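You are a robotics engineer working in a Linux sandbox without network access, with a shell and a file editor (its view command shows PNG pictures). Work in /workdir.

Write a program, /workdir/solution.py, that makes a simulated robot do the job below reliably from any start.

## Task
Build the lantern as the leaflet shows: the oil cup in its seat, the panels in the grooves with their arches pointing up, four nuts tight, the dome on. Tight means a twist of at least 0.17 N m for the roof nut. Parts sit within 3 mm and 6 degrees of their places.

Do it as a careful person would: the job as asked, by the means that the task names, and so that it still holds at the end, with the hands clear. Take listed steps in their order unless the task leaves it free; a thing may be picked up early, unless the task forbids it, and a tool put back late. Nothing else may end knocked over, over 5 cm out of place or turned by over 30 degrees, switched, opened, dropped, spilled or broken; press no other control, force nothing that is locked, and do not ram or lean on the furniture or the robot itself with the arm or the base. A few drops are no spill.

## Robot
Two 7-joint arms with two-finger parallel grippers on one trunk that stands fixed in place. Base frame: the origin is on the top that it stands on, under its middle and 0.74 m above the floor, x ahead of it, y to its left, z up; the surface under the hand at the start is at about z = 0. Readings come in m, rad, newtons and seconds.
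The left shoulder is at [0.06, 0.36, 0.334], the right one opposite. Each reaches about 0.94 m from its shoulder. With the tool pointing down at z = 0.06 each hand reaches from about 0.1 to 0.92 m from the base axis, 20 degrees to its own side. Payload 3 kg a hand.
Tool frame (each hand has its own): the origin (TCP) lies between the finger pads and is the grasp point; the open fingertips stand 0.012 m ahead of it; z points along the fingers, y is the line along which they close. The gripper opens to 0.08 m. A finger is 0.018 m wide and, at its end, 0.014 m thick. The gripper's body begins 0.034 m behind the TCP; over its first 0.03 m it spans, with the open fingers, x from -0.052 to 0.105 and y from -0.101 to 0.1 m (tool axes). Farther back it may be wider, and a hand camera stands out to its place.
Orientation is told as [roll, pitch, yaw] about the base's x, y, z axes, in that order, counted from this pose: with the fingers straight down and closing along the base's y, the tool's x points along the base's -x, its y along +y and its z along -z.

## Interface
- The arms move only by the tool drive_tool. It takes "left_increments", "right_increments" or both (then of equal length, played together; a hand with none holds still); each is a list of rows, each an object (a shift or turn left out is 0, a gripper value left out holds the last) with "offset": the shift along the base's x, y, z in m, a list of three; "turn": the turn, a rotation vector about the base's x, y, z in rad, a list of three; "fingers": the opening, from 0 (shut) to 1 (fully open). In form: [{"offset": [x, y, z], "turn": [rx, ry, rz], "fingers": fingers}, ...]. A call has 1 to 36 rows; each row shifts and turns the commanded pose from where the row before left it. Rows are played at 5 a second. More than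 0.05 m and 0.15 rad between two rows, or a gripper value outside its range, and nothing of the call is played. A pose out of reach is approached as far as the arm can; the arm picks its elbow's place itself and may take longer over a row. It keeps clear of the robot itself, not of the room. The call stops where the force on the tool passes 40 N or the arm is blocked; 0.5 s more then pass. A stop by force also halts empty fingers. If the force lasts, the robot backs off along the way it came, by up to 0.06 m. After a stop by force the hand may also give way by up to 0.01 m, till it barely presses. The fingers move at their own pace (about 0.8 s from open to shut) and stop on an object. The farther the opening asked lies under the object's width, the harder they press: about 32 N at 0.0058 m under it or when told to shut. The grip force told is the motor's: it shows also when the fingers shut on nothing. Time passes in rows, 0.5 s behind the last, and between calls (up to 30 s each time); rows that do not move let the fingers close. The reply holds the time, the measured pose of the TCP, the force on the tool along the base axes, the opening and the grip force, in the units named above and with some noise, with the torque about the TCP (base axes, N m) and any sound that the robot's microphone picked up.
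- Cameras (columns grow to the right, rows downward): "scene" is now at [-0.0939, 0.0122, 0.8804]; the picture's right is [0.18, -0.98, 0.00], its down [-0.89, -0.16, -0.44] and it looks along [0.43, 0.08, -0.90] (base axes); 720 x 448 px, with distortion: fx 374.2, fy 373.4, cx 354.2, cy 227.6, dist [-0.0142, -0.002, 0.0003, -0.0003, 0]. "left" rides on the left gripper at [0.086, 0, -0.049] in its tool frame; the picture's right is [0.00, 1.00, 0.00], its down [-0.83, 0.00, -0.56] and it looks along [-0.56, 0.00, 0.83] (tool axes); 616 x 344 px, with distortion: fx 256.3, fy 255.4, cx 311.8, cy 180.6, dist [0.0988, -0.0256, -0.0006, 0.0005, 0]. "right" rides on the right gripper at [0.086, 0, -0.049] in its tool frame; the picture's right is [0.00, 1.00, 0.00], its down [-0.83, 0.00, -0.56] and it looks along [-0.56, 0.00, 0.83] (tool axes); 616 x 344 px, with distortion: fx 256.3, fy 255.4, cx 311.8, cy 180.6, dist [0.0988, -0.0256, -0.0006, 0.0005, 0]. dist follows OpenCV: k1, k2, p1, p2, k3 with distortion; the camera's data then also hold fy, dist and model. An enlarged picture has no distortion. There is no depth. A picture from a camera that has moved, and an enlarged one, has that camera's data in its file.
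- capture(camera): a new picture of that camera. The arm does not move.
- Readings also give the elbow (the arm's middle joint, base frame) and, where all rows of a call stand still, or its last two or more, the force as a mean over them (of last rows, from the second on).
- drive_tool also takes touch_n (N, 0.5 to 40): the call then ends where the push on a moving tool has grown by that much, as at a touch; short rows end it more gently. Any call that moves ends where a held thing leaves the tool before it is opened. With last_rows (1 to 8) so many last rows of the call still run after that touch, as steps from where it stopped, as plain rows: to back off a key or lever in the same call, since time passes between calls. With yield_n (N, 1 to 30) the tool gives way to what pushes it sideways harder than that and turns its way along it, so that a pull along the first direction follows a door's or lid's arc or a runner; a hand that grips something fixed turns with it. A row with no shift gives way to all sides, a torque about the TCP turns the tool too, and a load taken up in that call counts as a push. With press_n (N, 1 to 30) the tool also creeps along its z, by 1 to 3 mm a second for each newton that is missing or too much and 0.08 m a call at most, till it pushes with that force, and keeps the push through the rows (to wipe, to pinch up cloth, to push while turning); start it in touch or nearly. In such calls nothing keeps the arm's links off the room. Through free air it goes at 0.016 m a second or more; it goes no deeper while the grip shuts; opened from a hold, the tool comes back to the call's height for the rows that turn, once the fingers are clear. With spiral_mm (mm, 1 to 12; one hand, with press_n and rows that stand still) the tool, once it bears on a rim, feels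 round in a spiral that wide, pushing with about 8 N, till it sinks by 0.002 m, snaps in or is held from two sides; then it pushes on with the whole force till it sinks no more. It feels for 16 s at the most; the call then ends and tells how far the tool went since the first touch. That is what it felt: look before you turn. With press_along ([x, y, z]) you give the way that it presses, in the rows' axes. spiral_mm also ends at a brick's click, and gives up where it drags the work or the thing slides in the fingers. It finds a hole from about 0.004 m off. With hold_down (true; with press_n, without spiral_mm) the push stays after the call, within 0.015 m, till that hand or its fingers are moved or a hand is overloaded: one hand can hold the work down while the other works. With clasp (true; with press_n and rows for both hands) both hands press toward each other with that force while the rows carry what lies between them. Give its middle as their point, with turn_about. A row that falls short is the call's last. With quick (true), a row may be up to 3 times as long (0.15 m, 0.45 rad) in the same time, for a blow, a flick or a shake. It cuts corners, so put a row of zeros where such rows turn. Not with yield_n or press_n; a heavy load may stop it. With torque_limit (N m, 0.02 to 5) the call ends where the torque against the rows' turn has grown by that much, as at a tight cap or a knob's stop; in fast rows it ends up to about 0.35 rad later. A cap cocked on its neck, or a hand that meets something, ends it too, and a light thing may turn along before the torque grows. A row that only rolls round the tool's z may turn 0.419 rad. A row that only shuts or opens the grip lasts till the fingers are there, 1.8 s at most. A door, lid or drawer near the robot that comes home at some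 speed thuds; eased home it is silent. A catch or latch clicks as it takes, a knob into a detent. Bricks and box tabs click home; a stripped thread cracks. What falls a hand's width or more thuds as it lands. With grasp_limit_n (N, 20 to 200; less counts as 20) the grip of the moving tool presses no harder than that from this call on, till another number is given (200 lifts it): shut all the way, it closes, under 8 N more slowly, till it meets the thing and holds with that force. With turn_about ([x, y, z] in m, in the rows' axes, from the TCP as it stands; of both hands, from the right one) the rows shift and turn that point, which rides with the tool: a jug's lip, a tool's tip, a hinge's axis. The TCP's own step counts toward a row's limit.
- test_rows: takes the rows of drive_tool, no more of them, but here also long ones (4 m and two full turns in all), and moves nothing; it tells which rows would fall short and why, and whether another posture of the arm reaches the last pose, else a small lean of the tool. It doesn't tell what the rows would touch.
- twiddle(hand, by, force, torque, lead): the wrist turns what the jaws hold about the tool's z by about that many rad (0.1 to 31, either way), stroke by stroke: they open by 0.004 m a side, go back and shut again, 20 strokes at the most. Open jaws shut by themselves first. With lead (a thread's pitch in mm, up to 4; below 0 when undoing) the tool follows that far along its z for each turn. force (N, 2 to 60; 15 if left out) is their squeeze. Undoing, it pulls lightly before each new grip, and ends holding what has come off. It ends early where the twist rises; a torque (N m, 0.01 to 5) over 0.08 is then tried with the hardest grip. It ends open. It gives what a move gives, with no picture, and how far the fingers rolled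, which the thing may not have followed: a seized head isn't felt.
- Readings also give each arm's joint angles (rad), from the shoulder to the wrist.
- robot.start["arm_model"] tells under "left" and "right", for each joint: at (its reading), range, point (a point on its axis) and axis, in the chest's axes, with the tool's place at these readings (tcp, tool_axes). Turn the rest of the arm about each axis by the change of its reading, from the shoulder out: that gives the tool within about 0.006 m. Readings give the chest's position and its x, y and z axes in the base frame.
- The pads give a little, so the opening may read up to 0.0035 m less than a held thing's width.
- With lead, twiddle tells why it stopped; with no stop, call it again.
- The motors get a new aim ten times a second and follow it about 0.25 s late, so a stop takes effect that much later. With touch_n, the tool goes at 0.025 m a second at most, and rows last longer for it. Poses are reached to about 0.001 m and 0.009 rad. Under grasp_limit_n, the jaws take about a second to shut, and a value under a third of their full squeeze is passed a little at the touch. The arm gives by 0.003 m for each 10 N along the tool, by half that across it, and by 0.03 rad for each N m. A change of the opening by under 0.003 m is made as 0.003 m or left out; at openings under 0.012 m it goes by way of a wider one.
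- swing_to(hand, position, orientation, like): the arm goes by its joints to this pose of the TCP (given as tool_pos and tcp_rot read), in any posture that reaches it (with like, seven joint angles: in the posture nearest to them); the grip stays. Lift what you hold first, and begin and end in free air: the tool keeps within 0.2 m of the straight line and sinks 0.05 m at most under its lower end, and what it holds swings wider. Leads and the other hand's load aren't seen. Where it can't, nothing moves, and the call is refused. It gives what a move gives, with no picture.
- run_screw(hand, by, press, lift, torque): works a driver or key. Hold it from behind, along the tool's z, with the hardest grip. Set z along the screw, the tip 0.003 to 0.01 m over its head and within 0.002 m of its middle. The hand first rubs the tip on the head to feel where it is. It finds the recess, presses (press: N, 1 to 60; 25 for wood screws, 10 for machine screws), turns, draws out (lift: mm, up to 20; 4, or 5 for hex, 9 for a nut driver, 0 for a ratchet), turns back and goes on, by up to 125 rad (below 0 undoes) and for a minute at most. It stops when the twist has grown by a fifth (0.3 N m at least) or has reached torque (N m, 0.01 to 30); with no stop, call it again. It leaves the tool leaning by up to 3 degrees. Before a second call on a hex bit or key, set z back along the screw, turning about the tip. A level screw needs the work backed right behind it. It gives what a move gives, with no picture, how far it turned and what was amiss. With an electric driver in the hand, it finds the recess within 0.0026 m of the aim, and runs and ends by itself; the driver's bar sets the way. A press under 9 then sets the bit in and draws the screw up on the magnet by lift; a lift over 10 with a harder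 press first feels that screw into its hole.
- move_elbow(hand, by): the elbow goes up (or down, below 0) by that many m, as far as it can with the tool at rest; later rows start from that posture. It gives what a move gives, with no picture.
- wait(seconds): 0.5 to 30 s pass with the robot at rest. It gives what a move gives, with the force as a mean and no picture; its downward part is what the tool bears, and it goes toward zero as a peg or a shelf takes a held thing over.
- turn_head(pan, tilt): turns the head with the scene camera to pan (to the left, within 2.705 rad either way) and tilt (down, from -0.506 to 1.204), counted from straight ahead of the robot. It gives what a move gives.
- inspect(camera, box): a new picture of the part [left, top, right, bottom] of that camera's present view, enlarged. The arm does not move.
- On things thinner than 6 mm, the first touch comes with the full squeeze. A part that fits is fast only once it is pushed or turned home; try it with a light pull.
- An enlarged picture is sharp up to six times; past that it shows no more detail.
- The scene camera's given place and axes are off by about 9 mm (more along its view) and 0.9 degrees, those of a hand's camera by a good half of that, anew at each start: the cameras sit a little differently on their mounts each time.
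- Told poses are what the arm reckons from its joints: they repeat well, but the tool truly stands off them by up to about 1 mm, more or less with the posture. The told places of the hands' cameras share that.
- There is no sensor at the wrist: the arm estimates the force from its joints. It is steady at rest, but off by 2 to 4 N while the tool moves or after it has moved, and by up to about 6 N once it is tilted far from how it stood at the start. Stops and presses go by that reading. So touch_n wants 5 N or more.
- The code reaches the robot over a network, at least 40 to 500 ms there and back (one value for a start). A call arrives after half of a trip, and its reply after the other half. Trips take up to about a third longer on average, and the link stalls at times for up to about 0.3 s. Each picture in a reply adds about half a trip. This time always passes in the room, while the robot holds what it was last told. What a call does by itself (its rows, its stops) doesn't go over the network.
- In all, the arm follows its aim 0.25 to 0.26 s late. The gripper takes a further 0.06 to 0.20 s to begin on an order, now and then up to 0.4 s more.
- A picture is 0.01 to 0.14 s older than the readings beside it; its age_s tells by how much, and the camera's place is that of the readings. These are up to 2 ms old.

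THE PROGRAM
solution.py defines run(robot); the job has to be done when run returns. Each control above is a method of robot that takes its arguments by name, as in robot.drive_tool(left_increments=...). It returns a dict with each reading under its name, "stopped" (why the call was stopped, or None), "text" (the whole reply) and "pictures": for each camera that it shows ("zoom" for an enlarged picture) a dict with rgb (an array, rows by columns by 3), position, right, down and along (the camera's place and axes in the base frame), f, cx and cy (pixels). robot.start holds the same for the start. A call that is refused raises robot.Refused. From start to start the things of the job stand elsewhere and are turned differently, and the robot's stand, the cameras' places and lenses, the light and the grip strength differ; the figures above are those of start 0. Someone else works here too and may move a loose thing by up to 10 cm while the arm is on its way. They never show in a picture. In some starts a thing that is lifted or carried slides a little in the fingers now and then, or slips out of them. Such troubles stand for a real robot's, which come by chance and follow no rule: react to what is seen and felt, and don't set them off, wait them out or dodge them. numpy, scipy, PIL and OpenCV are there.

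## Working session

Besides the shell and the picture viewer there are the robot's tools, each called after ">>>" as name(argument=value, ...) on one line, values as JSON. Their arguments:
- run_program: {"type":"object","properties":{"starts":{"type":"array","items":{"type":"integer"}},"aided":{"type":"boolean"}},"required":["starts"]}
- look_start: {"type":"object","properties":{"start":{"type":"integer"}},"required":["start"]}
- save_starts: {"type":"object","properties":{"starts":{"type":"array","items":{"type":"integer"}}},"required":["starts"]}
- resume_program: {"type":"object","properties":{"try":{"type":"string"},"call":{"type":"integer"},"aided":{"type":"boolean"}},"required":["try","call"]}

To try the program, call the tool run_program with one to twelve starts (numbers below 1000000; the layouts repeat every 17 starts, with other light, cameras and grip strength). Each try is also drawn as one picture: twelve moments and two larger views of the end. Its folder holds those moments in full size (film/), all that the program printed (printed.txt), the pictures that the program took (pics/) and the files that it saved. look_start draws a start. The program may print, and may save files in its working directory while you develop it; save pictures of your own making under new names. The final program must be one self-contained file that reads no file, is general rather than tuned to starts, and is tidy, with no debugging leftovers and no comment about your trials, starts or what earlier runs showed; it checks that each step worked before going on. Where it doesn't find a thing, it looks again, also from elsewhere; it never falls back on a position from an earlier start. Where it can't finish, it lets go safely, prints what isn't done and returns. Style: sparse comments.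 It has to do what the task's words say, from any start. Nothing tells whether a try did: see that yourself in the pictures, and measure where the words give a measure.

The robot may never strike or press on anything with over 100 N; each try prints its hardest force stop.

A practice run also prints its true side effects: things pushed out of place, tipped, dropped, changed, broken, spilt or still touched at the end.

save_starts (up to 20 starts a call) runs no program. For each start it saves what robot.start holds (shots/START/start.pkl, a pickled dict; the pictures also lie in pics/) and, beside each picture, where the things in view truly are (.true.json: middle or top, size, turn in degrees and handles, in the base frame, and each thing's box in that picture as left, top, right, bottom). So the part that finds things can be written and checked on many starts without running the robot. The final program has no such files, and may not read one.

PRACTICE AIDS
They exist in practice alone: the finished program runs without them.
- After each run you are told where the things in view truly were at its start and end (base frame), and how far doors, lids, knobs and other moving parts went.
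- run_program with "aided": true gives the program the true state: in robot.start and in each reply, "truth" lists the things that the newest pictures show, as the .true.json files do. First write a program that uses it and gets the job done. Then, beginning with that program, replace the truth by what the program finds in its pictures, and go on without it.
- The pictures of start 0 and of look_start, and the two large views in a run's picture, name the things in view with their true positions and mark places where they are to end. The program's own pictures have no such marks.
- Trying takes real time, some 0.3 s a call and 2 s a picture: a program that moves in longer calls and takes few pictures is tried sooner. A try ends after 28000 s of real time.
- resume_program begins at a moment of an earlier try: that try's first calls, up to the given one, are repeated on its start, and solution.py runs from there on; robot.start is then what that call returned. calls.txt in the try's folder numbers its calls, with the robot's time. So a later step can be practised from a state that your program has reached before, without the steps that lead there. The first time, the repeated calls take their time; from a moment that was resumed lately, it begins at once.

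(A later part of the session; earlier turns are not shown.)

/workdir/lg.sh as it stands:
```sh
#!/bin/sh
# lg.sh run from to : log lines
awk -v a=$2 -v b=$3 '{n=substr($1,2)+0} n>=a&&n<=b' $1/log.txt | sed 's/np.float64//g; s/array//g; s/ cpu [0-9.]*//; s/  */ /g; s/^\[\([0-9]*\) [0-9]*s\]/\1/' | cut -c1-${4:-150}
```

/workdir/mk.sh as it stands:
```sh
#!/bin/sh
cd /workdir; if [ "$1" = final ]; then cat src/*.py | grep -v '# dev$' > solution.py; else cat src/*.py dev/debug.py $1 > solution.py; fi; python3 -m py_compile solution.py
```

```bash
cd /workdir && cat src/d_arm.py
```

```text
# ---------------------------------------------------------------- arms

REST = np.array([0, -0.75, 0, 2., 0, np.pi - 1.25, 0])
# The most that each joint turns in one swing.
PACES = np.array([1, 1, 1, 1.2, 1.2, 1.2, 3])


def hand_balls(opening):
    """Balls (x, y, z, radius) that fill the hand in the tool frame; the fingers come first."""
    half = opening / MM / 2
    balls = [(x, side * (half + out), z, r) for side in (-1, 1)
             for x, out, z, r in ((-2, 7, 4.5, 7.5), (2, 7, 4.5, 7.5), (0, 9, -8, 9), (0, 16, -24, 11))]
    balls += [(0, y, -53, 19) for y in range(-84, 85, 21)] + [(0, y, -76, 31) for y in range(-72, 73, 36)]
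    balls += [(93, 0, -63, 14), (70, 0, -74, 20), (42, 0, -76, 22), (-37, 0, -61, 18)]
    return MM * np.array(balls)


def filling(thing):
    """Balls (x, y, z, radius) that fill a part in its own frame."""
    balls = []
    for x, y, _, low, high in thing.shape.bulk:
        half = np.array([x, y, (high - low) / 2])
        radius = np.clip(half.min(), 0.008, 0.015)
        spans = [np.linspace(-1, 1, 1 + int(np.ceil(h / 0.012))) * h for h in np.maximum(half - radius, 0)]
        balls += [(*at + [0, 0, (low + high) / 2], radius) for at in np.stack(np.meshgrid(*spans), -1).reshape(-1, 3)]
    return np.array(balls)


def placed(poses, balls):
    return balls[:, :3] @ np.swapaxes(poses[..., :3, :3], -1, -2) + poses[..., None, :3, 3]


class Chain:
    """Kinematics of an arm, for many postures at once."""

    def __init__(self, model, chest):
        self.zero = np.array(model['at'])
        self.low, self.high = np.transpose(model['range'])
        self.points, self.axes = np.add(model['point'], chest), unit(np.array(model['axis']))
        self.tip = frame(np.add(model['tcp'], chest), model['tool_axes'])
        self.cross = np.cross(np.eye(3), self.axes[:, None])
        self.mirror = np.sign(self.axes[0, 2]) ** np.arange(1, 8)
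        (_, shoulder, _, elbow, wrist, _, flange), a = self.points, self.axes * self.mirror[:, None]
        balls = [(0, shoulder + s * a[1], 0.062) for s in (-0.07, 0, 0.07)]
        balls += [(2, shoulder + s * a[2], 0.062) for s in (0.1, 0.18, 0.25)]
        balls += [(3, elbow + s * a[3], 0.06) for s in (-0.055, 0, 0.055)]
        balls += [(4, wrist - s * a[4] + t * a[5], r) for s, t, r in
                  ((0.3, 0, 0.062), (0.23, 0, 0.06), (0.15, 0.06, 0.045), (0.08, 0.075, 0.045), (0, 0.075, 0.055))]
        balls += [(5, wrist, 0.056)] + [(5, flange - s * a[6], 0.052) for s in (0.135, 0.09, 0.04)]
        self.link = np.array([ball[0] for ball in balls])
        self.centres = np.array([[*ball[1], 1] for ball in balls])
        self.radii = np.array([ball[2] for ball in balls])

    def links(self, joints):
        angle = (joints - self.zero)[..., None, None]
        turn = np.eye(3) + np.sin(angle) * self.cross + (1 - np.cos(angle)) * (self.cross @ self.cross)
        links = np.tile(SAME, turn.shape[:-2] + (1, 1))
        links[..., :3, :3] = turn
        links[..., :3, 3] = self.points - (turn @ self.points[..., None])[..., 0]
        for k in range(1, 7):
            links[..., k, :, :] = links[..., k - 1, :, :] @ links[..., k, :, :]
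        return links

    def tool(self, joints):
        return self.links(joints)[..., 6, :, :] @ self.tip

    def balls(self, joints):
        return (self.links(joints)[..., self.link, :3, :] @ self.centres[..., None])[..., 0]

    def jacobian(self, joints):
        links = self.links(joints)
        tool = links[:, 6] @ self.tip
        axes = (links[..., :3, :3] @ self.axes[..., None])[..., 0]
        points = (links[..., :3, :3] @ self.points[..., None])[..., 0] + links[..., :3, 3]
        return tool, np.concatenate([np.cross(axes, tool[:, None, :3, 3] - points), 0.3 * axes], 2).swapaxes(1, 2)

    def solve(self, joints, goals, rounds=8):
        """The postures near the given ones that reach the goals, and whether they do."""
        for _ in range(rounds):
            tool, rates = self.jacobian(joints)
            way, turn = gap(tool, goals)
            error = np.c_[way, 0.3 * turn]
            across = rates.swapaxes(1, 2)
            step = (across @ np.linalg.solve(rates @ across + 2e-4 * np.eye(6), error[..., None]))[..., 0]
            step /= np.maximum(1, np.abs(step).max(1, keepdims=True) / 0.5)
            joints = np.clip(joints + step, self.low + 0.05, self.high - 0.05)
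        return joints, norm(error, axis=1) < 5e-4

    def guesses(self, goals):
        """A rough posture for each goal, with the elbow swung at random."""
        joints = np.tile([0, 0.1, 0, 2.1, 0, 0.95, 0], (len(goals), 1))
        way = goals[:, :3, 3] - self.points[1]
        swing = RANDOM.normal(0, 0.8, len(goals))
        joints[:, 0], joints[:, 2] = np.arctan2(way[:, 1], way[:, 0]) + swing, -swing
        joints[:, [1, 4]] += RANDOM.normal(0, 0.4, (len(goals), 2))
        joints *= self.mirror
        tools = self.tool(joints)
        joints[:, 6] = self.mirror[6] * np.sum(gap(tools, goals)[1] * tools[:, :3, 2], 1)
        middle = (self.low[6] + self.high[6]) / 2 + RANDOM.normal(0, 0.4, len(goals))
        joints[:, 6] = (joints[:, 6] - middle + np.pi) % (2 * np.pi) + middle - np.pi
        return np.clip(joints, self.low + 0.1, self.high - 0.1)


class Arm:
    """One arm with its hand and camera."""

    def __init__(self, name, cell):
        self.name, self.cell, self.load = name, cell, []
        self.chain = Chain(cell.readings['arm_model'][name], cell.readings['chest position'])
        self.wood, self.barred = np.zeros(2), []
        self.pinch, self.width, self.patience = None, 0., 0
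        self.lens = cell.readings['pictures'][name]
        axes = [self.lens[axis] for axis in ('right', 'down', 'along')]
        self.eye = inv(self.pose) @ frame(self.lens['position'], axes)

    def reading(self, key):
        return np.array(self.cell.readings[f'{self.name}_{key}'])

    @property
    def pose(self):
        pose = shift(*self.reading('tool_pos'))
        pose[:3, :3] = Rotation.from_euler('xyz', self.reading('tcp_rot')).as_matrix()
        return pose @ FINGERS_DOWN

    @property
    def joints(self):
        return self.reading('joint angles')

    @property
    def opening(self):
        return float(self.reading('opening'))

    def look(self, points=None, margin=0.01):
        """A picture enlarged round the points, or of the whole view."""
        size = np.array(self.lens['rgb'].shape[1::-1])
        low, high = np.zeros(2), size
        if points is not None:
            local = apply(inv(self.pose @ self.eye), points)
            depth = np.maximum(local[:, 2:], 0.02)
            flat = np.vstack([local[:, :2] - margin, local[:, :2] + margin]) / np.vstack([depth, depth])
            pixels = flat * self.lens['f'] + [self.lens['cx'], self.lens['cy']]
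            low, high = np.clip([pixels.min(0), pixels.max(0)], 0, size)
            half = size / 2 * np.clip(np.max((high - low) / size), 1 / 6, 1)
            middle = np.clip((low + high) / 2, half, size - half)
            low, high = middle - half, middle + half
        box = [int(round(edge)) for edge in (*low, *high)]
        picture = self.cell.call('inspect', camera=self.name, box=box)['pictures']['zoom']
        view = View(picture, self.pose @ self.eye)
        view.wood = self.wood
        view.fingers = [Thing('finger', self.pose @ side @ shift(y=self.opening / 2)) for side in turns(2)]
        return view

    def calibrate(self):
        """Finds how the camera sits on its mount from its view of the open fingers."""
        self.grip(0.08)
        edges = np.vstack([PAD_EDGES, PAD_EDGES * [1, -1, 1]])
        for _ in range(3):
            view = self.look(apply(self.pose, edges).reshape(-1, 3), 0.016)
            axes = frame(self.pose[:3, 3], view.pose[:3, :3].T)
            for spread in np.outer([1, 1 / 2, 1 / 3], [0.01, 0.01, 0.018, 0.03, 0.03, 0.03]):
                move, support = view.align(*view.dots(apply(self.pose, edges), 500), axes, spread)
                view.pose = inv(move) @ view.pose
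            if support > 0.85:
                self.eye = inv(self.pose) @ view.pose
                return
        raise Trouble(f'the {self.name} camera does not show the fingers clearly')

    def drive(self, rows, **options):
        reply = self.cell.call('drive_tool', **{self.name + '_increments': rows}, **options)
        return reply['stopped']

    def grip(self, opening):
        self.drive([{'fingers': min(1., opening / 0.08)}])

    def go(self, goal, step=0.04, opening=None, touch=None):
        """Moves the tool straight to a pose. With touch, tells whether it met something first."""
        way, turn = gap(self.pose, goal)
        count = int(np.clip(np.ceil(max(norm(way) / step, norm(turn) / 0.13)), 1, 36))
        rows = [{'offset': (way / count).tolist(), 'turn': (turn / count).tolist()} for _ in range(count)]
        if opening is not None:
            rows[0]['fingers'] = min(1., opening / 0.08)
        stopped = self.drive(rows, **({'touch_n': touch} if touch else {}))
        if stopped and touch and 'force' in stopped:
            return True
        way, turn = gap(self.pose, goal)
        if stopped or norm(way) > 0.007 or norm(turn) > 0.04:
            self.barred.append(goal)
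            raise Trouble(stopped or f'the {self.name} hand fell short of its goal')
        return False

    def rise(self, height, **options):
        return self.go(shift(z=height) @ self.pose, **options)

    def swing(self, joints):
        """Goes to a posture by the joints; if that is refused, the tool is driven along the first part of the way."""
        pose = self.chain.tool(joints)
        angles = Rotation.from_matrix((pose @ FINGERS_DOWN)[:3, :3]).as_euler('xyz')
        for between in np.linspace(self.joints, joints, 4)[1:]:
            try:
                stopped = self.cell.call('swing_to', hand=self.name, position=pose[:3, 3].tolist(),
                                         orientation=angles.tolist(), like=joints.tolist())['stopped']
            except Trouble:
                self.go(self.chain.tool(between))
                continue
            apart = norm(self.chain.balls(self.joints) - self.chain.balls(joints), axis=1).max()
            if stopped or apart > 0.06 or abs(self.joints[6] - joints[6]) > 1:
                raise Trouble(stopped or f'the {self.name} arm came to another posture than planned')
            return

    def room(self, joints, boxes, their_joints):
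        """Clearances of the arm's balls from the room, from the other arm and from its own upper end."""
        chain, other, hand = self.chain, self.cell.other(self).chain, hand_balls(0.08)
        balls = np.concatenate([chain.balls(joints), placed(chain.tool(joints), hand)], -2)
        theirs = np.vstack([other.balls(their_joints), placed(other.tool(their_joints), hand)])
        radii, links, ends = np.r_[chain.radii, hand[:, 3]], slice(3, -len(hand)), slice(-len(hand) - 7, None)
        room = np.minimum(distance(balls[..., links, :], boxes), balls[..., links, 2]) - radii[links]
        apart = (cdist(balls.reshape(-1, 3), theirs) - radii).min(1).reshape(balls.shape[:-1]) - radii - 0.02
        own = np.min([norm(balls[..., ends, :] - balls[..., [k], :], axis=-1) for k in range(6)], 0) - 0.062
        own = np.minimum(own, distance(balls[..., ends, :], self.cell.columns)) - radii[ends]
        return np.concatenate([room, apart, own], -1)

    def rate(self, paths, opening, spare=(), least=0.002):
        """Cost of each path of tool poses (inf if it can't be done), and the posture at its last pose."""
        if not len(paths):
            return np.zeros(0), np.zeros((0, 7))
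        boxes, hand, chain = self.cell.boxes(spare), hand_balls(opening), self.chain
        spots = placed(paths, hand)
        room = np.minimum(distance(spots, boxes), spots[..., 2]) - hand[:, 3]
        room = np.minimum(room, distance(spots, self.cell.columns) - hand[:, 3] - 0.008)
        room[..., :8] += 0.004 * (spots[..., :8, 2] < 0.03) * (room[..., :8] > 0.002)
        room = room.min((1, 2))
        costs, postures = np.full(len(paths), np.inf), np.zeros((len(paths), 7))
        free = np.flatnonzero(room > least)
        if not len(free):
            return costs, postures
        tries = int(np.clip(500 // len(free), 8, 60))
        index = np.repeat(free, tries)
        joints = chain.solve(chain.guesses(paths[index, 0]), paths[index, 0], 14)[0]
        worst = np.zeros(len(index))
        for k in range(paths.shape[1]):
            joints, reached = chain.solve(joints, paths[index, k], 6)
            limit = np.minimum(joints - chain.low, chain.high - joints).min(1)
            clear = self.room(joints, boxes, REST).min(1)
            supple = np.linalg.svd(chain.jacobian(joints)[1], compute_uv=False)[:, -1]
            cost = (3 * np.maximum(0.35 - limit, 0) + 15 * np.maximum(0.06 - clear, 0)
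                    + 20 * np.maximum(0.09 - supple, 0) + 0.05 * np.sum(joints[:, [2, 4]] ** 2, 1))
            fair = reached & (limit > 0.09) & (clear > 0.01) & (np.abs(joints[:, [2, 4]]).max(1) < 1.7)
            worst = np.maximum(worst, np.where(fair, cost, np.inf))
        worst += 0.03 * np.abs(joints - self.joints)[:, :6].max(1)
        best = np.arange(len(free)) * tries + worst.reshape(-1, tries).argmin(1)
        costs[free], postures[free] = worst[best] + 40 * np.maximum(0.015 - room[free], 0), joints[best]
        for pose in self.barred:
            apart = np.abs(paths - pose)
            costs += 3 * np.any((apart[..., 3].max(-1) < 0.04) & (apart[..., :3].max((-1, -2)) < 0.25), 1)
        return costs, postures

    def route(self, start, goal):
        """The shortest chain of postures between which hand, load and arm stay clear and the tool nearly upright."""
        chain, boxes, ends = self.chain, self.cell.boxes(), np.array([start, goal])
        balls = np.vstack([hand_balls(self.opening)] + [np.c_[placed(thing.place, filling(thing)), filling(thing)[:, 3]]
                                                        for thing in self.load])

        def room(joints):
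            spots = placed(chain.tool(joints), balls)
            return np.c_[np.minimum(distance(spots, boxes + self.cell.columns), spots[..., 2]) - balls[:, 3],
                         self.room(joints, boxes, self.cell.other(self).joints)]

        def clear(joints):
            return np.all(room(joints) > least, 1) & (tilt_of(chain.tool(joints)) < steepest)

        least, steepest = np.minimum(room(ends).min(0) - 0.004, 0.022), tilt_of(chain.tool(ends)).max() + 0.6
        over = np.vstack([chain.solve(ends, shift(z=up) @ chain.tool(ends))[0] for up in (0.05, 0.13)])
        others = over[2] + RANDOM.uniform(0, 1, (200, 1)) * (over[3] - over[2])
        others += RANDOM.uniform(0, 1, (200, 1)) ** 2 * (REST - others) * [1, 1, 1, 1, 1, 1, 0]
        others += RANDOM.uniform(0, 0.4, (200, 1)) * RANDOM.normal(size=(200, 7))
        others = np.vstack([over, np.clip(others, chain.low + 0.15, chain.high - 0.15)])
        stops = np.vstack([ends, others[clear(others)]])
        lengths, checked = 0.4 + cdist(stops / PACES, stops / PACES), set()
        for _ in range(400):
            before = dijkstra(lengths, indices=1, return_predecessors=True)[1]
            path = [0]
            while path[-1] != 1 and before[0] >= 0:
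                path.append(before[path[-1]])
            for a, b in set(zip(path, path[1:])) - checked:
                if clear(np.linspace(stops[a], stops[b], 2 + int(np.abs(stops[b] - stops[a]).max() / 0.04))).all():
                    checked.add((a, b))
                else:
                    lengths[a, b] = lengths[b, a] = np.inf
            if before[0] >= 0 and checked >= set(zip(path, path[1:])):
                return stops[path]
        raise Trouble(f'no clear way for the {self.name} arm')

    def travel(self, goal):
        """Swings to a posture by a clear route."""
        if np.abs(goal - self.joints).max() > 0.02:
            stops = self.route(self.joints, goal)
            for a, b in zip(stops, stops[1:]):
                for joints in np.linspace(a, b, int(np.ceil(np.max(np.abs(b - a) / PACES))) + 1)[1:]:
                    self.swing(joints)

    def park(self, roll=None):
        self.travel(np.r_[REST[:6], np.clip(self.joints[6], -2.5, 1) if roll is None else roll])
```

```bash
cd /workdir && cat src/f_job.py
```

```text
# ---------------------------------------------------------------- handling

STEEPEST = 58 * DEG
STROKE = 0.835
MIDDLE = np.array([0.38, 0])
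FROM_ABOVE = 0, -12, 12, -24, 24, -36, 36, 46, 55
FROM_BESIDE = [sign * lean for lean in (44, 62, 78, 93, 108, 124, 138) for sign in (1, -1)]
EDGEWAYS = [spin(z=90 * DEG), spin(z=-90 * DEG)]
# How far a part may have slid down or aside between the pads, and how much better it then has to fit.
SLIDES = (0, 0, 0), (0.003, 0, 0.055), (0.011, 0, 0.12), (0.019, 0, 0.12), (0, 0.003, 0.08)
Plan = namedtuple('Plan', 'cost seat arm pinch grasp posture', defaults=[np.inf, 0] + [None] * 4)


class Pinch:
    """A way to take a part, in mm and degrees.

    The pads close at a height over its foot, with the tool leaning from its axis and drawn back; the hand
    lifts it by hover, and has to let go when it is still short of its seat.
    """

    def __init__(self, height, width, opening, hover, leans, spins=turns(24), back=0, short=0, thin=False):
        self.width, self.opening = width * MM, opening * MM
        self.hover, self.back, self.short = hover * MM, back * MM, short * MM
        self.clearance, self.bite = (0.3 * MM, -0.5 * MM) if thin else (2.5 * MM, 4 * MM)
        self.poses = np.array([yaw @ shift(z=up * MM) @ spin(y=lean * DEG) @ FINGERS_DOWN @ shift(z=-self.back)
                               for up, lean in np.broadcast(height, leans) for yaw in spins])
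        self.tips = MM * np.array([(x, side * y, 12) for x in (-9, 9) for side in (-1, 1)
                                   for y in (width / 2, opening / 2 + 12)])

    def grasps(self, pose, boxes):
        """Tool poses in the part's frame, raised till the fingertips clear what is under them, and their costs."""
        tools = pose @ self.poses
        tips = placed(tools, self.tips)
        lift = np.maximum(height(tips, boxes) + self.clearance - tips[..., 2], 0).max(1)
        depth = np.abs(tools[:, 2, :3]) @ [0.009, 0, 0.012 - self.back]
        tools[:, 2, 3] += lift
        fair = (tilt_of(tools) < STEEPEST) & (lift < depth - self.bite)
        return inv(pose) @ tools[fair], (1.2 * tilt_of(tools) + 5 * np.abs(tools[:, 2, 1]))[fair]

    def descents(self, goals, sweep=0.):
        """Key poses of the way down to each goal, from the goal up."""
        twists = [goals @ spin(z=angle) for angle in (-sweep, sweep) if sweep]
        return np.stack(twists + [shift(z=self.hover * part) @ goals for part in (0, 0.25, 0.6, 1)], 1)


# The pinches that a part can be mounted with, and further ones to move it with.
# A panel slides the last of its way by itself: held down there, it would lever the posts over.
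MOUNTING = {'cup': [Pinch(25, 39.5, 60, 80, FROM_ABOVE), Pinch(19, 38, 56, 80, FROM_BESIDE)],
            'post': [Pinch(91, 14, 28, 135, FROM_ABOVE, turns(4)), Pinch(91, 14, 28, 90, (44, -44, 54, -54), turns(4))],
            'panel': [Pinch(83, 2, 20, 105, (0, -12, 12, -24, 24, -36, 36, 48), turns(2), short=35),
                      Pinch(72, 74, 80, 90, (44, -44, 54, -54), EDGEWAYS, short=51, thin=True)],
            'roof': [Pinch((20.5, 22, 22, 23, 23, 23), 54, 74, 80, (0, -12, 12, -24, 24, 36))],
            'nut': [Pinch(16.5, 25, 40, 70, [0])],
            'dome': [Pinch(66, 15, 36, 70, FROM_ABOVE), Pinch(23, 57, 76, 80, FROM_BESIDE)]}
MOVING = {**MOUNTING,
          'post': MOUNTING['post'] + [Pinch(at, 14, 26, 70, FROM_BESIDE[2:-2], turns(4)) for at in (57, 25, 91)],
          'panel': [Pinch(at, 74, 80, 70, (48, -48, 62, -62, 118, -118, 132, -132), EDGEWAYS, thin=True)
                    for at in (45, 18, 74)],
          'nut': [Pinch(16.5, 25, 40, 70, FROM_ABOVE), Pinch(14.5, 25, 38, 70, FROM_BESIDE, back=6)]}
ANYHOW = Pinch(0, 0, 48, 60, FROM_ABOVE)
SHUT = Pinch(0, 0, 0, 70, (0, -20, 20, -40, 40),
             [yaw @ spin(x=roll * DEG) for yaw in turns(24) for roll in (0, -20, 20)], back=12)
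BY_STUD = Pinch(121, 6, 40, 70, [0])
RING = Pinch(25.5, 31, 44, 70, (0, -12, 12), [SAME, spin(z=np.pi)])


class Handler:
    """Takes parts, carries them and puts them on the table."""

    def __init__(self, robot):
        self.cell, self.base = Cell(robot), Thing('base')
        self.reserved, self.laid = [], None
        self.unsure, self.parted = set(), set()

    def hand_of(self, thing):
        return thing.holder if thing.holder in self.cell.arms else None

    def loose(self):
        return [thing for thing in self.cell.standing() if thing.holder is None and thing.kind in MOVING]

    def vacancies(self, part):
        """The places on the base that are left for a part, as seats, and how far the hand turns there.

        A post that no hand brings in the right way round may go in otherwise and be turned afterwards.
        """
        spins = SPINS['post'] if part.kind == 'post' and part.holder is not self.base else [SAME]
        options = [(place @ turn, 3 * bool(k)) for k, turn in enumerate(spins)
                   for place in vacant(PLACES[part.kind], self.base, part)]
        return ([place for place, _ in options], [(self.base.pose @ place, cost) for place, cost in options],
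                STROKE * (part.kind == 'nut'))

    def placings(self, arm, thing, pinch, grasps, seats, sweep=0.):
        """Cost and hovering posture for each grasp at each seat."""
        goals = np.array([shift(z=pinch.short * seat[2, 2]) @ seat @ grasp for grasp in grasps for seat, _ in seats])
        _, first, index = np.unique(goals.reshape(-1, 16).round(4) + 0., axis=0, return_index=True, return_inverse=True)
        goals, index = goals[first], index.ravel()
        outward = goals[:, :2, 3] - self.base.pose[:2, 3]
        facing = np.sum(unit(goals[:, :2, 0]) * unit(outward), 1)
        fair = np.abs(facing) > 0.97 if sweep else tilt_of(goals) < STEEPEST
        costs, postures = np.full(len(goals), np.inf), np.zeros((len(goals), 7))
        costs[fair], postures[fair] = arm.rate(pinch.descents(goals[fair], sweep), pinch.opening, [thing])
        costs += 1.2 * tilt_of(goals) + 0.2 * (abs(norm(outward, axis=1) - 0.05) < 0.03) * (1 - facing)
        return (costs[index].reshape(len(grasps), -1) + [cost for _, cost in seats],
                postures[index].reshape(len(grasps), -1, 7))

    def blind(self, arm, thing, tools):
        """Whether something stands between the camera and a thing when the hand is just over these poses."""
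        eyes = (shift(z=0.03) @ tools @ arm.eye)[:, :3, 3]
        sight = np.linspace(eyes, cloud([thing]).mean(0), 30)[:-5]
        return distance(sight, self.cell.boxes((thing.holder or thing).family())).min(0) < 0.003

    def choose(self, thing, pinches, seats, sweep=0., limit=np.inf):
        """The cheapest plan to take a thing to one of the seats."""
        best, boxes = Plan(limit), self.cell.boxes([thing])
        for rank, pinch in enumerate(pinches):
            origin = shift(*cloud([thing]).mean(0)) if pinch is ANYHOW else thing.pose
            grasps, extra = pinch.grasps(origin, boxes)
            grasps, extra = inv(thing.pose) @ origin @ grasps, extra + 0.5 * rank
            fair = tilt_of(np.array([seat for seat, _ in seats])[:, None] @ grasps).min(0) < STEEPEST
            for arm in self.cell.arms:
                chosen = np.flatnonzero(fair & (extra < best.cost))
                costs, postures = arm.rate(pinch.descents(thing.pose @ grasps[chosen]), pinch.opening, [thing])
                costs += extra[chosen] + 0.2 * (np.abs(arm.joints - REST)[:6].max() < 0.1)
                costs += 1.5 * self.blind(arm, thing, thing.pose @ grasps[chosen])
                cheap = [k for k in np.argsort(costs) if costs[k] < best.cost][:max(5, 300 // len(seats))]
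                if cheap:
                    later = self.placings(arm, thing, pinch, grasps[chosen[cheap]], seats, sweep)[0]
                    costs = costs[cheap, None] + later
                    if costs.min() < best.cost:
                        k, seat = np.unravel_index(costs.argmin(), costs.shape)
                        best = Plan(costs.min(), seat, arm, pinch, grasps[chosen[cheap[k]]], postures[cheap[k]])
        return best

    def free_spots(self, thing, count):
        """Roomy places in the middle part of the table, each with a cost."""
        cell = self.cell
        spots = np.stack(np.meshgrid(np.arange(0.22, cell.far - 0.12, 0.02), np.arange(-0.44, 0.45, 0.02), 0), -1)
        spots = spots.reshape(-1, 3)
        boxes = cell.boxes(thing.family()) + self.reserved
        boxes.append((self.base.pose, LANTERN))
        points = apply(LYING[thing.kind] if thing.kind in MARKS else SAME, thing.shape.points)
        room = distance(spots, boxes) - max(norm(points[:, :2], axis=1).max(), 0.018)
        tall = distance(spots + [0, 0, 0.09], [box for box in boxes if box[1][4] > 0.06])
        feet = distance(spots, cell.columns)
        costs = (20 * np.maximum(0.06 - room, 0) + 8 * np.maximum(0.17 - tall, 0) + 8 * np.maximum(0.25 - feet, 0)
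                 + norm(spots[:, :2] - MIDDLE, axis=1) + 0.5 * norm(spots[:, :2] - thing.pose[:2, 3], axis=1))
        costs[(room < 0.008) | (spots[:, 1] < cell.right + 0.1)] = np.inf
        chosen = []
        while len(chosen) < count and np.isfinite(costs.min()):
            chosen.append((shift(*spots[costs.argmin()]), costs.min()))
            costs[norm(spots - chosen[-1][0][:3, 3], axis=1) < 0.07] = np.inf
        if not chosen:
            raise Trouble('there is no free place on the table')
        return chosen

    def table_seats(self, thing, attitude, count=4):
        return [(spot @ yaw @ attitude, cost) for spot, cost in self.free_spots(thing, count) for yaw in turns(12)]

    def mislay(self, thing):
        thing.attach(None, thing.pose)
        self.cell.things += [thing] * (thing not in self.cell.things)
        self.cell.missing.append(thing)
        self.unsure.add(thing)
        self.laid = None

    def lose(self, thing, why):
        self.mislay(thing)
        raise Trouble(why)

    def locate(self, arm, view, thing, spread):
        """Measures a thing on the table, as far as the view shows it; if it has gone, it counts as missing."""
        points, before = cloud(thing.family()), thing.pose
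        others = [other for other in self.cell.standing() if other not in thing.family()]
        if np.mean(view.shows(view.project(points)) & ~view.hidden(points, others)) < 0.2:
            return
        spins, rise = not (upright(thing) and thing.kind in ROUND), 0.002 * (not upright(thing))
        axes, tried = shift(*cloud([thing]).mean(0)), []
        for play in (0.002, spread):
            thing.move(before)
            support = view.fit(thing, axes, [play, play, rise, 0, 0, spins * play * 12], self.cell.known())
            tried.append((support + 2 * play, thing.pose))
        support, pose = max(tried, key=lambda entry: entry[0])
        thing.move(shift(z=before[2, 3] - pose[2, 3]) @ pose)
        shown = view.outline(thing.family()) & ~view.outline(view.fingers + arm.load)
        table = view.masks()[1][shown].mean() if shown.any() else 1
        if support < 0.25 or table > (0.45 if thing.kind == 'panel' else 0.3):
            thing.move(before)
            arm.barred += [arm.pose] * (thing.kind in RACKED)
            self.lose(thing, f'the {thing.kind} is not where it was')

    def refine(self, view, thing):
        """Measures a part within the play that its holder leaves it."""
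        lean = 0.02 if thing.holder is self.base else 0.1
        play = {'post': [0.001, 0.001, 0, 0.015, 0.015, 0.1], 'panel': [0.002, 0.001, 0, lean, 0.005, 0.02],
                'roof': [0.002, 0.002, 0, 0, 0, 0.02]}.get(thing.kind, [0.002, 0.002, 0, 0, 0, 0])
        return view.fit(thing, thing.pose, play, self.cell.known())

    def holds(self, arm):
        return abs(arm.opening - arm.width) < min(0.003, 0.6 * arm.width)

    def check_hold(self, arm, thing):
        if not self.holds(arm):
            raise Trouble(f'the {thing.kind} has slipped in the fingers')

    def measure_held(self, arm, view, thing, slides=SLIDES):
        """Measures how a part lies between the pads; a slide is believed only if it fits clearly better."""
        self.check_hold(arm, thing)
        if thing.kind in MARKS:
            thing.attach(arm, squared(thing.place))
        before, known, tried = thing.pose, self.cell.known(), []
        play = [0.0002, 0.0006, 0, 0.008, 0.015, 0.01] if thing.kind in MARKS else [0.001, 0.0006, 0, 0.003, 0.003, 0]
        level = frame(arm.pose[:3, 3], [np.cross(arm.pose[:3, 1], [0, 0, 1]), arm.pose[:3, 1], [0, 0, 1]])
        for drop, aside, doubt in slides:
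            thing.move(shift(z=-drop) @ before)
            if thing.kind in ROUND:
                support = view.fit(thing, level, [0.0003 + aside, 0.0006, 0.004 * (not aside), 0, 0, 0], known)
            else:
                if doubt:
                    view.fit(thing, level, [aside, 0, 0.004 * (not aside), 0, 0, 0], known)
                support = view.fit(thing, arm.pose, play, known)
            # Most edges of a post or panel look the same after it has slid down.
            tried.append((support - doubt / (4 if drop and thing.kind in MARKS else 1), thing.pose))
        support, pose = max(tried, key=lambda entry: entry[0])
        thing.move(pose if support > 0.25 else before)
        if support <= 0.25:
            raise Trouble(f'the {thing.kind} cannot be made out in the fingers')

    def over(self, thing, goal):
        """The pose from which the open fingers come straight down round a thing."""
        way = unit([0, 0, 1] - goal[2, 1] * goal[:3, 1])
        return shift(*way * np.clip(cloud([thing])[:, 2].max() - goal[2, 3] + 0.022, 0.015, 0.06)) @ goal

    def hover(self, thing, plan):
        """Brings the open hand over a thing."""
        arm, root, planned = plan.arm, thing.holder or thing, thing.pose
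        self.cell.other(arm).park()
        arm.travel(plan.posture)
        self.locate(arm, arm.look(cloud(root.family()), 0.02), root, 0.014)
        if norm(gap(planned, thing.pose)[0]) > 0.01:
            raise Trouble(f'the {thing.kind} stands off the place that was planned for')
        arm.go(self.over(thing, thing.pose @ plan.grasp), opening=plan.pinch.opening)

    def approach(self, thing, plan):
        """Brings the open hand over a thing and measures it from close by."""
        arm, root = plan.arm, thing.holder or thing
        self.hover(thing, plan)
        view = arm.look(cloud([thing]))
        if root is thing:
            self.locate(arm, view, thing, 0.004)
            if thing.kind in MARKS and not upright(thing) and turn_right_way([view], thing, self.cell.known()):
                thing.move(lying(thing, LYING[thing.kind]))
                raise Trouble(f'the {thing.kind} lies the other way round than was planned for')
        elif self.refine(view, thing) < (0.3 if thing in self.unsure or root is self.base else 0.5):
            self.lose(thing, f'the {thing.kind} is not in its place in the {root.kind}')
        if thing.kind == 'post' and upright(thing):
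            self.unsure.discard(thing)
            if find_grooves(view, thing):
                raise Trouble('the post has its grooves on other sides than was planned for')

    def reach(self, thing, plan):
        arm, goal = plan.arm, thing.pose @ plan.grasp
        arm.go(shift(*0.7 * gap(goal, self.over(thing, goal))[0]) @ goal)
        deeper = 0.003 * (plan.pinch.bite < 0)
        if arm.go(shift(z=-deeper) @ goal, step=0.004, touch=7) and gap(goal, arm.pose)[0][2] > 0.002:
            arm.barred.append(goal)
            raise Trouble(f'the hand met something on its way down to the {thing.kind}')

    def take(self, thing, plan):
        arm, pinch = plan.arm, plan.pinch
        self.reach(thing, plan)
        arm.grip(0)
        if arm.opening < 0.001 or pinch.width and abs(arm.opening - pinch.width) > 0.003:
            arm.grip(pinch.opening)
            arm.barred.append(arm.pose)
            raise Trouble(f'the fingers did not close well on the {thing.kind}')
        askew, socketed = gap(inv(plan.grasp), inv(arm.pose) @ thing.pose)[0], thing.holder and thing.kind in MARKS
        thing.attach(arm, shift(askew[0], 0, askew[2]) @ inv(plan.grasp))
        arm.pinch, arm.width, arm.patience = pinch, arm.opening, 3
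        if socketed:
            # A part that leans in its socket would jam and take its holder along.
            pivot = shift(*(thing.pose @ shift(z=0.007))[:3, 3])
            arm.go(pivot @ spin(*np.cross(thing.pose[:3, 2], [0, 0, 1])) @ inv(pivot) @ arm.pose, step=0.003)
        arm.drive([{'offset': [0, 0, 0.002]}] * 2)
        arm.rise(0.016, step=0.005)
        arm.rise(pinch.hover - 0.02, step=0.03)
        self.check_hold(arm, thing)

    def carry(self, arm, thing, seats, sweep=0.):
        """Brings the held thing over the best of the seats and tells which that is."""
        costs, postures = self.placings(arm, thing, arm.pinch, [inv(thing.place)], seats, sweep)
        if not np.isfinite(costs.min()):
            raise Trouble(f'the {thing.kind} cannot be brought to its place as it is held')
        arm.travel(postures[0, costs.argmin()])
        return int(costs.argmin())

    def release(self, arm, thing, holder, place):
        arm.grip(arm.pinch.opening)
        thing.attach(holder, place)
        arm.rise(0.03, step=0.01)
        arm.rise(0.04)

    def set_down(self, arm, thing, seats, rest=None):
        """Puts the held thing on the table. Without a rest pose that it comes to, it has to be looked for."""
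        seat = seats[self.carry(arm, thing, seats)][0]
        arm.go(shift(z=0.03) @ seat @ inv(thing.place))
        if rest is not None:
            self.measure_held(arm, arm.look(cloud([thing]), 0.015), thing)
        arm.go(shift(z=-0.004) @ seat @ inv(thing.place), step=0.002, touch=5)
        self.cell.things += [thing] * (thing not in self.cell.things)
        if rest is None:
            self.mislay(thing)
            self.release(arm, thing, None, thing.pose)
        else:
            self.release(arm, thing, None, levelled(thing.pose, rest))
            self.laid = None if upright(thing) else thing
            self.locate(arm, arm.look(cloud([thing]), 0.02), thing, 0.008)

    def put_away(self, arm, thing):
        """Puts a held thing on the table as it is, or with the hand straightened."""
        straight = spin(*unit(np.cross(arm.pose[:3, 2], [0, 0, -1])) * tilt_of(arm.pose))
        options = [(thing.pose, 0, 0), (straight @ thing.pose, 0.003, 1.5), (straight @ thing.pose, 0.015, 3)]
        seats = [(seat, cost + extra) for pose, up, extra in options
                 for seat, cost in self.table_seats(thing, shift(z=up) @ grounded(thing.kind, pose), 14)]
        self.set_down(arm, thing, seats)

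    def shift_to(self, thing, pinches, seats, rest, limit):
        """Moves a thing to one of these places on the table; False if no arm can at less than this cost."""
        plan = self.choose(thing, pinches, seats, limit=limit)
        if plan.arm:
            self.approach(thing, plan)
            self.take(thing, plan)
            self.set_down(plan.arm, thing, seats, rest)
        return bool(plan.arm)

    def stand_up(self, thing, limit):
        """Sets a part upright in a roomy place; a lying one with the hand tilted one way, then the other."""
        leans = (0,) if upright(thing) or thing.kind != 'nut' else (8, 16)
        stances = {lean: shift(z=8.6 * MM * np.sin(lean * DEG)) @ spin(y=lean * DEG) for lean in leans}
        seats = [(seat, cost + lean / 15) for lean in leans for seat, cost in self.table_seats(thing, stances[lean])]
        return self.shift_to(thing, MOVING[thing.kind], seats, SAME, limit)

    def lay_down(self, thing, limit):
        """Lays a part in a roomy place, turned so that a tilted hand can take it on from there."""
        rest, pinch = LYING[thing.kind], (MOVING if thing.kind in ROUND else MOUNTING)[thing.kind][-1]
        grasps = pinch.grasps(rest, [])[0]
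        grasps = grasps[(tilt_of(grasps) < STEEPEST) & (np.abs((rest @ grasps)[:, 2, 1]) < 0.01)]
        seats, later = self.table_seats(thing, rest, 6), np.inf
        for arm in self.cell.arms:
            costs = self.placings(arm, thing, pinch, grasps, seats)[0]
            if thing.kind == 'panel':
                costs += 0.3 * self.placings(arm, thing, pinch, grasps, *self.vacancies(thing)[1:])[0].min(1)[:, None]
            later = np.minimum(later, costs.min(0))
        seats = [(seat, cost) for (seat, _), cost in zip(seats, later) if np.isfinite(cost)]
        return bool(seats) and self.shift_to(thing, MOVING[thing.kind], seats, rest, limit)

    def fetch(self, thing, limit):
        """Takes a part any way round and puts it in a roomy place."""
        return self.shift_to(thing, [ANYHOW], self.table_seats(thing, grounded(thing.kind, thing.pose)), None, limit)

    def make_room(self, thing):
        """Moves a loose part to a better place or attitude; False if no hand gets at it."""
        return not thing.holder and any(
            thing.kind != 'panel' and self.stand_up(thing, limit)
            or thing.kind in LYING and not upright(thing) and thing is not self.laid and self.lay_down(thing, limit)
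            or thing.kind == 'nut' and self.fetch(thing, limit) for limit in (5.3, np.inf))

    def open_ways(self, thing):
        """Short shifts over the table that nothing bars to a thing, those to the most room first."""
        balls, ways = placed(thing.pose, filling(thing)), np.insert(0.06 * circle(16), 2, 0, 1)
        tracks = balls + np.linspace(0, ways, 7, axis=1)[:, :, None]
        room = distance(tracks, self.cell.boxes([thing]) + self.cell.columns).min(2)
        ends = tracks[:, -1].mean(1)
        costs = norm(ends[:, :2] - MIDDLE, axis=1) - 3 * np.minimum(room[:, -1], 0.08) + RANDOM.uniform(0, 0.1, 16)
        fair = (room.min(1) > min(room[0, 0] - 0.003, 0.02)) & (ends[:, 1] > self.cell.right + 0.06)
        return [ways[k] for k in np.argsort(costs) if fair[k]]

    def rake(self, thing):
        """Pushes a loose part toward open ground with the shut fingers, or draws it with their tips on top of it."""
        balls, body = filling(thing), hand_balls(0)[8:]
        spots, low = placed(thing.pose, balls), cloud([thing])[:, 2].min()
        top = max(spots, key=lambda spot: spot[2] - 2 * norm((spot - spots.mean(0))[:2])) + [0, 0, balls[0, 3]]
        for way, behind in product(self.open_ways(thing), (True, False)[int(top[2] - low < 0.012):]):
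            back = behind * (0.025 - ((cloud([thing]) - top) @ unit(way)).min())
            tools = shift(*top - back * unit(way) - [0, 0, behind * (top[2] - low - 0.008)]) @ SHUT.poses
            way = way + back * unit(way) / 2
            paths = np.stack([shift(*way * part + [0, 0, up * (top[2] - low + 0.04)]) @ tools
                              for part, up in ((1, 1), (1, 0), (0.5, 0), (0, 0), (0, 1))], 1)
            clear = (distance(placed(tools, body), thing.boxes()) - body[:, 3]).min(1) > 0.003
            for arm in self.cell.arms:
                costs, postures = arm.rate(paths, 0, [thing])
                costs += np.where(clear, 2 * tilt_of(tools), np.inf)
                if np.isfinite(costs.min()):
                    self.cell.other(arm).park()
                    arm.travel(postures[costs.argmin()])
                    arm.go(shift(z=0.02) @ tools[costs.argmin()], opening=0)
                    self.mislay(thing)
                    arm.go(shift(z=-0.003 if behind else -0.015) @ tools[costs.argmin()], step=0.002, touch=6)
                    push = {'touch_n': 15} if behind else {'press_n': 6, 'press_along': [0, 0, -1]}
                    arm.drive([{'offset': (way / 20).tolist()}] * 20, **push)
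                    return True
        return False

    def clear_round(self, thing):
        """Moves a loose neighbour away from a thing; False if there is none left that a hand gets at."""
        for other in sorted(self.loose(), key=lambda other: norm(gap(thing.pose, other.pose)[0])):
            near = distance(cloud([thing]), other.boxes()).min() < 0.03 + 1.5 * cloud([other])[:, 2].max()
            if near and other is not thing and (thing, other) not in self.parted and self.make_room(other):
                self.parted.add((thing, other))
                return True
        return False
```

```bash
cd /workdir && cat dev/ed.py | head -30; cat resume.sh; cat /tmp/body.py; ./lg.sh runs/052_start104 660 760 170 | head -60
```

```text
def sub(f,a,b,n=1):
    s=open(f).read(); assert a in s,(f,a); open(f,'w').write(s.replace(a,b) if n==0 else s.replace(a,b,n))
def between(f,a,b,new):
    s=open(f).read(); i=s.index(a); j=s.index(b,i) if b else len(s); open(f,'w').write(s[:i]+new+s[j:])
A,B,C,D,E,F,G=['/workdir/src/'+n+'.py' for n in 'a_math b_shapes c_vision d_arm e_cell f_job g_job'.split()]
#!/bin/sh
# resume.sh runs/X call [body.py] : solution that goes on from a saved state
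cd /workdir
python3 - "$@" > /tmp/res.py <<'P'
import sys
L=[l for l in open(sys.argv[1]+'/states.txt') if l.split()[0]==sys.argv[2]]
print('\n_STATE='+L[0].split(' ',1)[1])
print('def _body(job):\n    job.build()')
if len(sys.argv)>3: print(open(sys.argv[3]).read())
print('''def _run(robot):
    job=_load(robot,_STATE,%s)
    try: _body(job)
    except Trouble as t: print('not finished:',t)'''%sys.argv[2])
P
./mk.sh /tmp/res.py
def _body(job):
    job.recover(None)
    while job.due().kind!='nut': job.persist(job.advance)
662 fit v662 panel* 0.92 mv [-0.1 0.1 -0. ] [ 0. 0. -0.3] err [-0.7 0.7 -0.8] -0.2 tilt 0.1/0
662 fit v662 panel* 0.55 mv [ 0. -0. 2.9] [ 0. -0. 0.] err [-0.5 0.6 -0.8] 0.1 tilt 0.1/0
662 fit v662 panel* 0.92 mv [-0.2 0. -0. ] [-0. 0.1 -0.3] err [-0.7 0.6 -0.8] -0.2 tilt 0.0/0
662 fit v662 panel* 0.50 mv [ 0. -0. 2.3] [ 0. -0. 0.] err [-0.5 0.6 -9.5] 0.1 tilt 0.1/0
662 fit v662 panel* 0.77 mv [-0.2 0.1 0. ] [ 0. 0. -0.2] err [-0.7 0.7 -9.5] -0.1 tilt 0.1/0
662 fit v662 panel* 0.47 mv [ 0. -0. 1.9] [ 0. -0. 0.] err [ -0.5 0.6 -17.8] 0.1 tilt 0.1/0
662 fit v662 panel* 0.73 mv [-0.2 0.1 -0. ] [-0. -0. -0.1] err [ -0.8 0.7 -17.8] -0.0 tilt 0.1/0
662 fit v662 panel* 0.55 mv [ 0. 0. -0.] [ 0. -0. 0.] err [-0.5 0.6 -0.8] 0.1 tilt 0.1/0
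662 fit v662 panel* 0.92 mv [-0.1 0.1 0. ] [ 0.1 -0. -0.3] err [-0.6 0.7 -0.8] -0.2 tilt 0.1/0
662 fit v662 base 0.77 mv [-0.2 0.3 -0. ] [ 0. 0. -0.1] err [0.5 0.4 0. ] -0.2 tilt 0.0/0
662 fit v662 base 0.77 mv [-0.2 0.3 0. ] [ 0. 0. -0.1] err [0.5 0.4 0. ] -0.2 tilt 0.0/0
663 fit v663 panel* 0.89 mv [-0.1 0.2 0. ] [ 0. -0.1 -0.1] err [-0.7 0.8 -0.8] -0.0 tilt 0.1/0
663 fit v663 base 0.71 mv [ 0.1 -0.2 -0. ] [0. 0. 0.1] err [0.5 0.3 0. ] -0.1 tilt 0.0/0
663 fit v663 post 0.64 mv [-0.2 0.2 -0. ] [-0.1 -0.2 0.4] err [-0.2 0.5 -0.5] 1.0 tilt 0.4/0
663 fit v663 post 0.80 mv [-0.3 0. -0. ] [ 0.3 -0. -1.6] err [-0.9 0.1 -0.5] -0.2 tilt 0.3/0
665 ## FAULT panel [406. 0. 110.]
667 ## trouble: the held thing left the tool (injected)
667 recover panel
672 seek panel
690 fit v690 base 0.62 mv [-1.1 -0.7 0. ] [ 0. 0. -0.] err [-0.6 -0.4 0. ] -0.1 tilt 0.0/0
690 fit v690 base 0.61 mv [-0. -0. 0.] [0. 0. 0.1] err [-0.7 -0.5 0. ] -0.0 tilt 0.0/0
690 fit v688 nut 0.85 mv [-0.2 0.1 0. ] [0. 0. 0.] err [-0.9 -0. -0.3] 0.0 tilt 0.0/0
690 fit v688 nut 0.84 mv [-0. 0. 0.] [0. 0. 0.] err [-1. 0. -0.3] 0.0 tilt 0.0/0
690 fit v690 nut 0.88 mv [-1.2 0.1 0. ] [0. 0. 0.] err [-1.9 -0. -0.3] 0.0 tilt 0.0/0
690 fit v690 nut 0.89 mv [-0.2 -0. 0. ] [0. 0. 0.] err [-2.1 -0.1 -0.3] 0.0 tilt 0.0/0
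690 fit v688 nut 0.88 mv [ 1.1 -1.4 0. ] [0. 0. 0.] err [-0.5 -0.2 -0.3] 0.0 tilt 0.0/0
690 fit v688 nut 0.88 mv [ 0.1 -0.1 0. ] [0. 0. 0.] err [-0.4 -0.3 -0.3] 0.0 tilt 0.0/0
690 fit v690 nut 0.81 mv [ 0.5 -1.6 0. ] [0. 0. 0.] err [-1.2 -0.3 -0.3] 0.0 tilt 0.0/0
690 fit v690 nut 0.82 mv [-0. -0.3 0. ] [0. 0. 0.] err [-1.2 -0.6 -0.3] 0.0 tilt 0.0/0
690 fit v686 nut 0.75 mv [0.6 0.4 0. ] [ 0. 0. -0.] err [-0.4 0.4 -0.3] 0.0 tilt 0.0/0
690 fit v686 nut 0.76 mv [0.1 0.1 0. ] [0. 0. 0.] err [-0.2 0.5 -0.3] 0.0 tilt 0.0/0
690 fit v688 nut 0.82 mv [0.4 0.6 0. ] [ 0. 0. -0.] err [-0.6 0.5 -0.3] 0.0 tilt 0.0/0
690 fit v688 nut 0.83 mv [0. 0.1 0. ] [0. 0. 0.] err [-0.5 0.6 -0.3] 0.0 tilt 0.0/0
690 fit v686 post 0.35 mv [ 0.8 1.2 -0. ] [-0.7 0.6 -0.5] err [-1.1 -1.9 -0.5] -0.6 tilt 0.9/5
690 fit v686 post 0.73 mv [-0.2 -0.3 0. ] [-3.9 2.5 -1.9] err [-0.1 -0.3 -0.7] -2.0 tilt 4.6/5
690 doubt_posts
690 candidates (([ 0.43, -0.05, 0.01]), [686, 688, 690])
690 merit 0.44 (0.35 0.17) [406. 1. 58.] tilt 1 err [-0.2 1.8 -2.5] -3.1 tilt 1.2/5
690 merit -0.04 (0.12 -0.33) [350. -14. 59.] tilt 0 err [-56. -13.1 -2.5] 86.9 tilt 0.4/5
690 merit 0.49 (0.39 0.20) [405. -0. 59.] tilt 6 err [-1.4 0.8 -2.4] -0.1 tilt 5.7/5
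690 merit 0.22 (0.22 -0.00) [358. -7. 57.] tilt 16 err [-47.6 -5.5 -4. ] 87.6 tilt 15.8/5
690 merit 0.77 (0.66 0.21) [406. -1. 62.] tilt 175 err [-0.4 0.4 1.3] 0.8 tilt 174.6/5
690 merit 0.58 (0.47 0.23) [414. -3. 62.] tilt 167 err [ 7.9 -2.3 0.5] 0.6 tilt 167.2/5
690 merit 0.59 (0.48 0.20) [401. -4. 61.] tilt 174 err [-5.3 -3.3 -0.3] 0.8 tilt 174.0/5
690 merit 0.67 (0.56 0.21) [403. -7. 60.] tilt 174 err [-3.3 -5.9 -0.7] 0.8 tilt 174.3/5
690 merit 0.59 (0.49 0.20) [415. -5. 62.] tilt 166 err [ 8.7 -3.7 1.4] 0.3 tilt 165.7/5
690 merit 0.63 (0.52 0.23) [413. -4. 62.] tilt 168 err [ 7. -3.3 1.4] 0.2 tilt 167.8/5
690 merit 0.55 (0.44 0.21) [401. -3. 61.] tilt 175 err [-4.6 -2.1 -0.4] 0.5 tilt 174.7/5
690 merit 0.54 (0.42 0.24) [412. -8. 61.] tilt 167 err [ 5.8 -6.8 0.2] 0.4 tilt 167.1/5
690 merit 0.65 (0.53 0.23) [406. -1. 61.] tilt 175 err [-0.3 -0.5 -0.3] 0.5 tilt 174.9/5
690 merit 0.59 (0.48 0.21) [401. -5. 61.] tilt 175 err [-5.2 -4.1 -0.4] 0.5 tilt 175.4/5
690 merit 0.61 (0.51 0.21) [415. -1. 63.] tilt 168 err [ 8.7 -0.3 1.5] 0.2 tilt 167.6/5
690 merit 0.61 (0.50 0.22) [403. -0. 61.] tilt 5 err [-2.5 0.9 -0.3] 0.6 tilt 5.3/5
690 ## votes [-0.22 0.49]
690 straighten post
690 ## trouble: no hand reaches the post on the lantern
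690 recover post
692 straighten post
692 ## trouble: no hand reaches the post on the lantern
692 recover post
```

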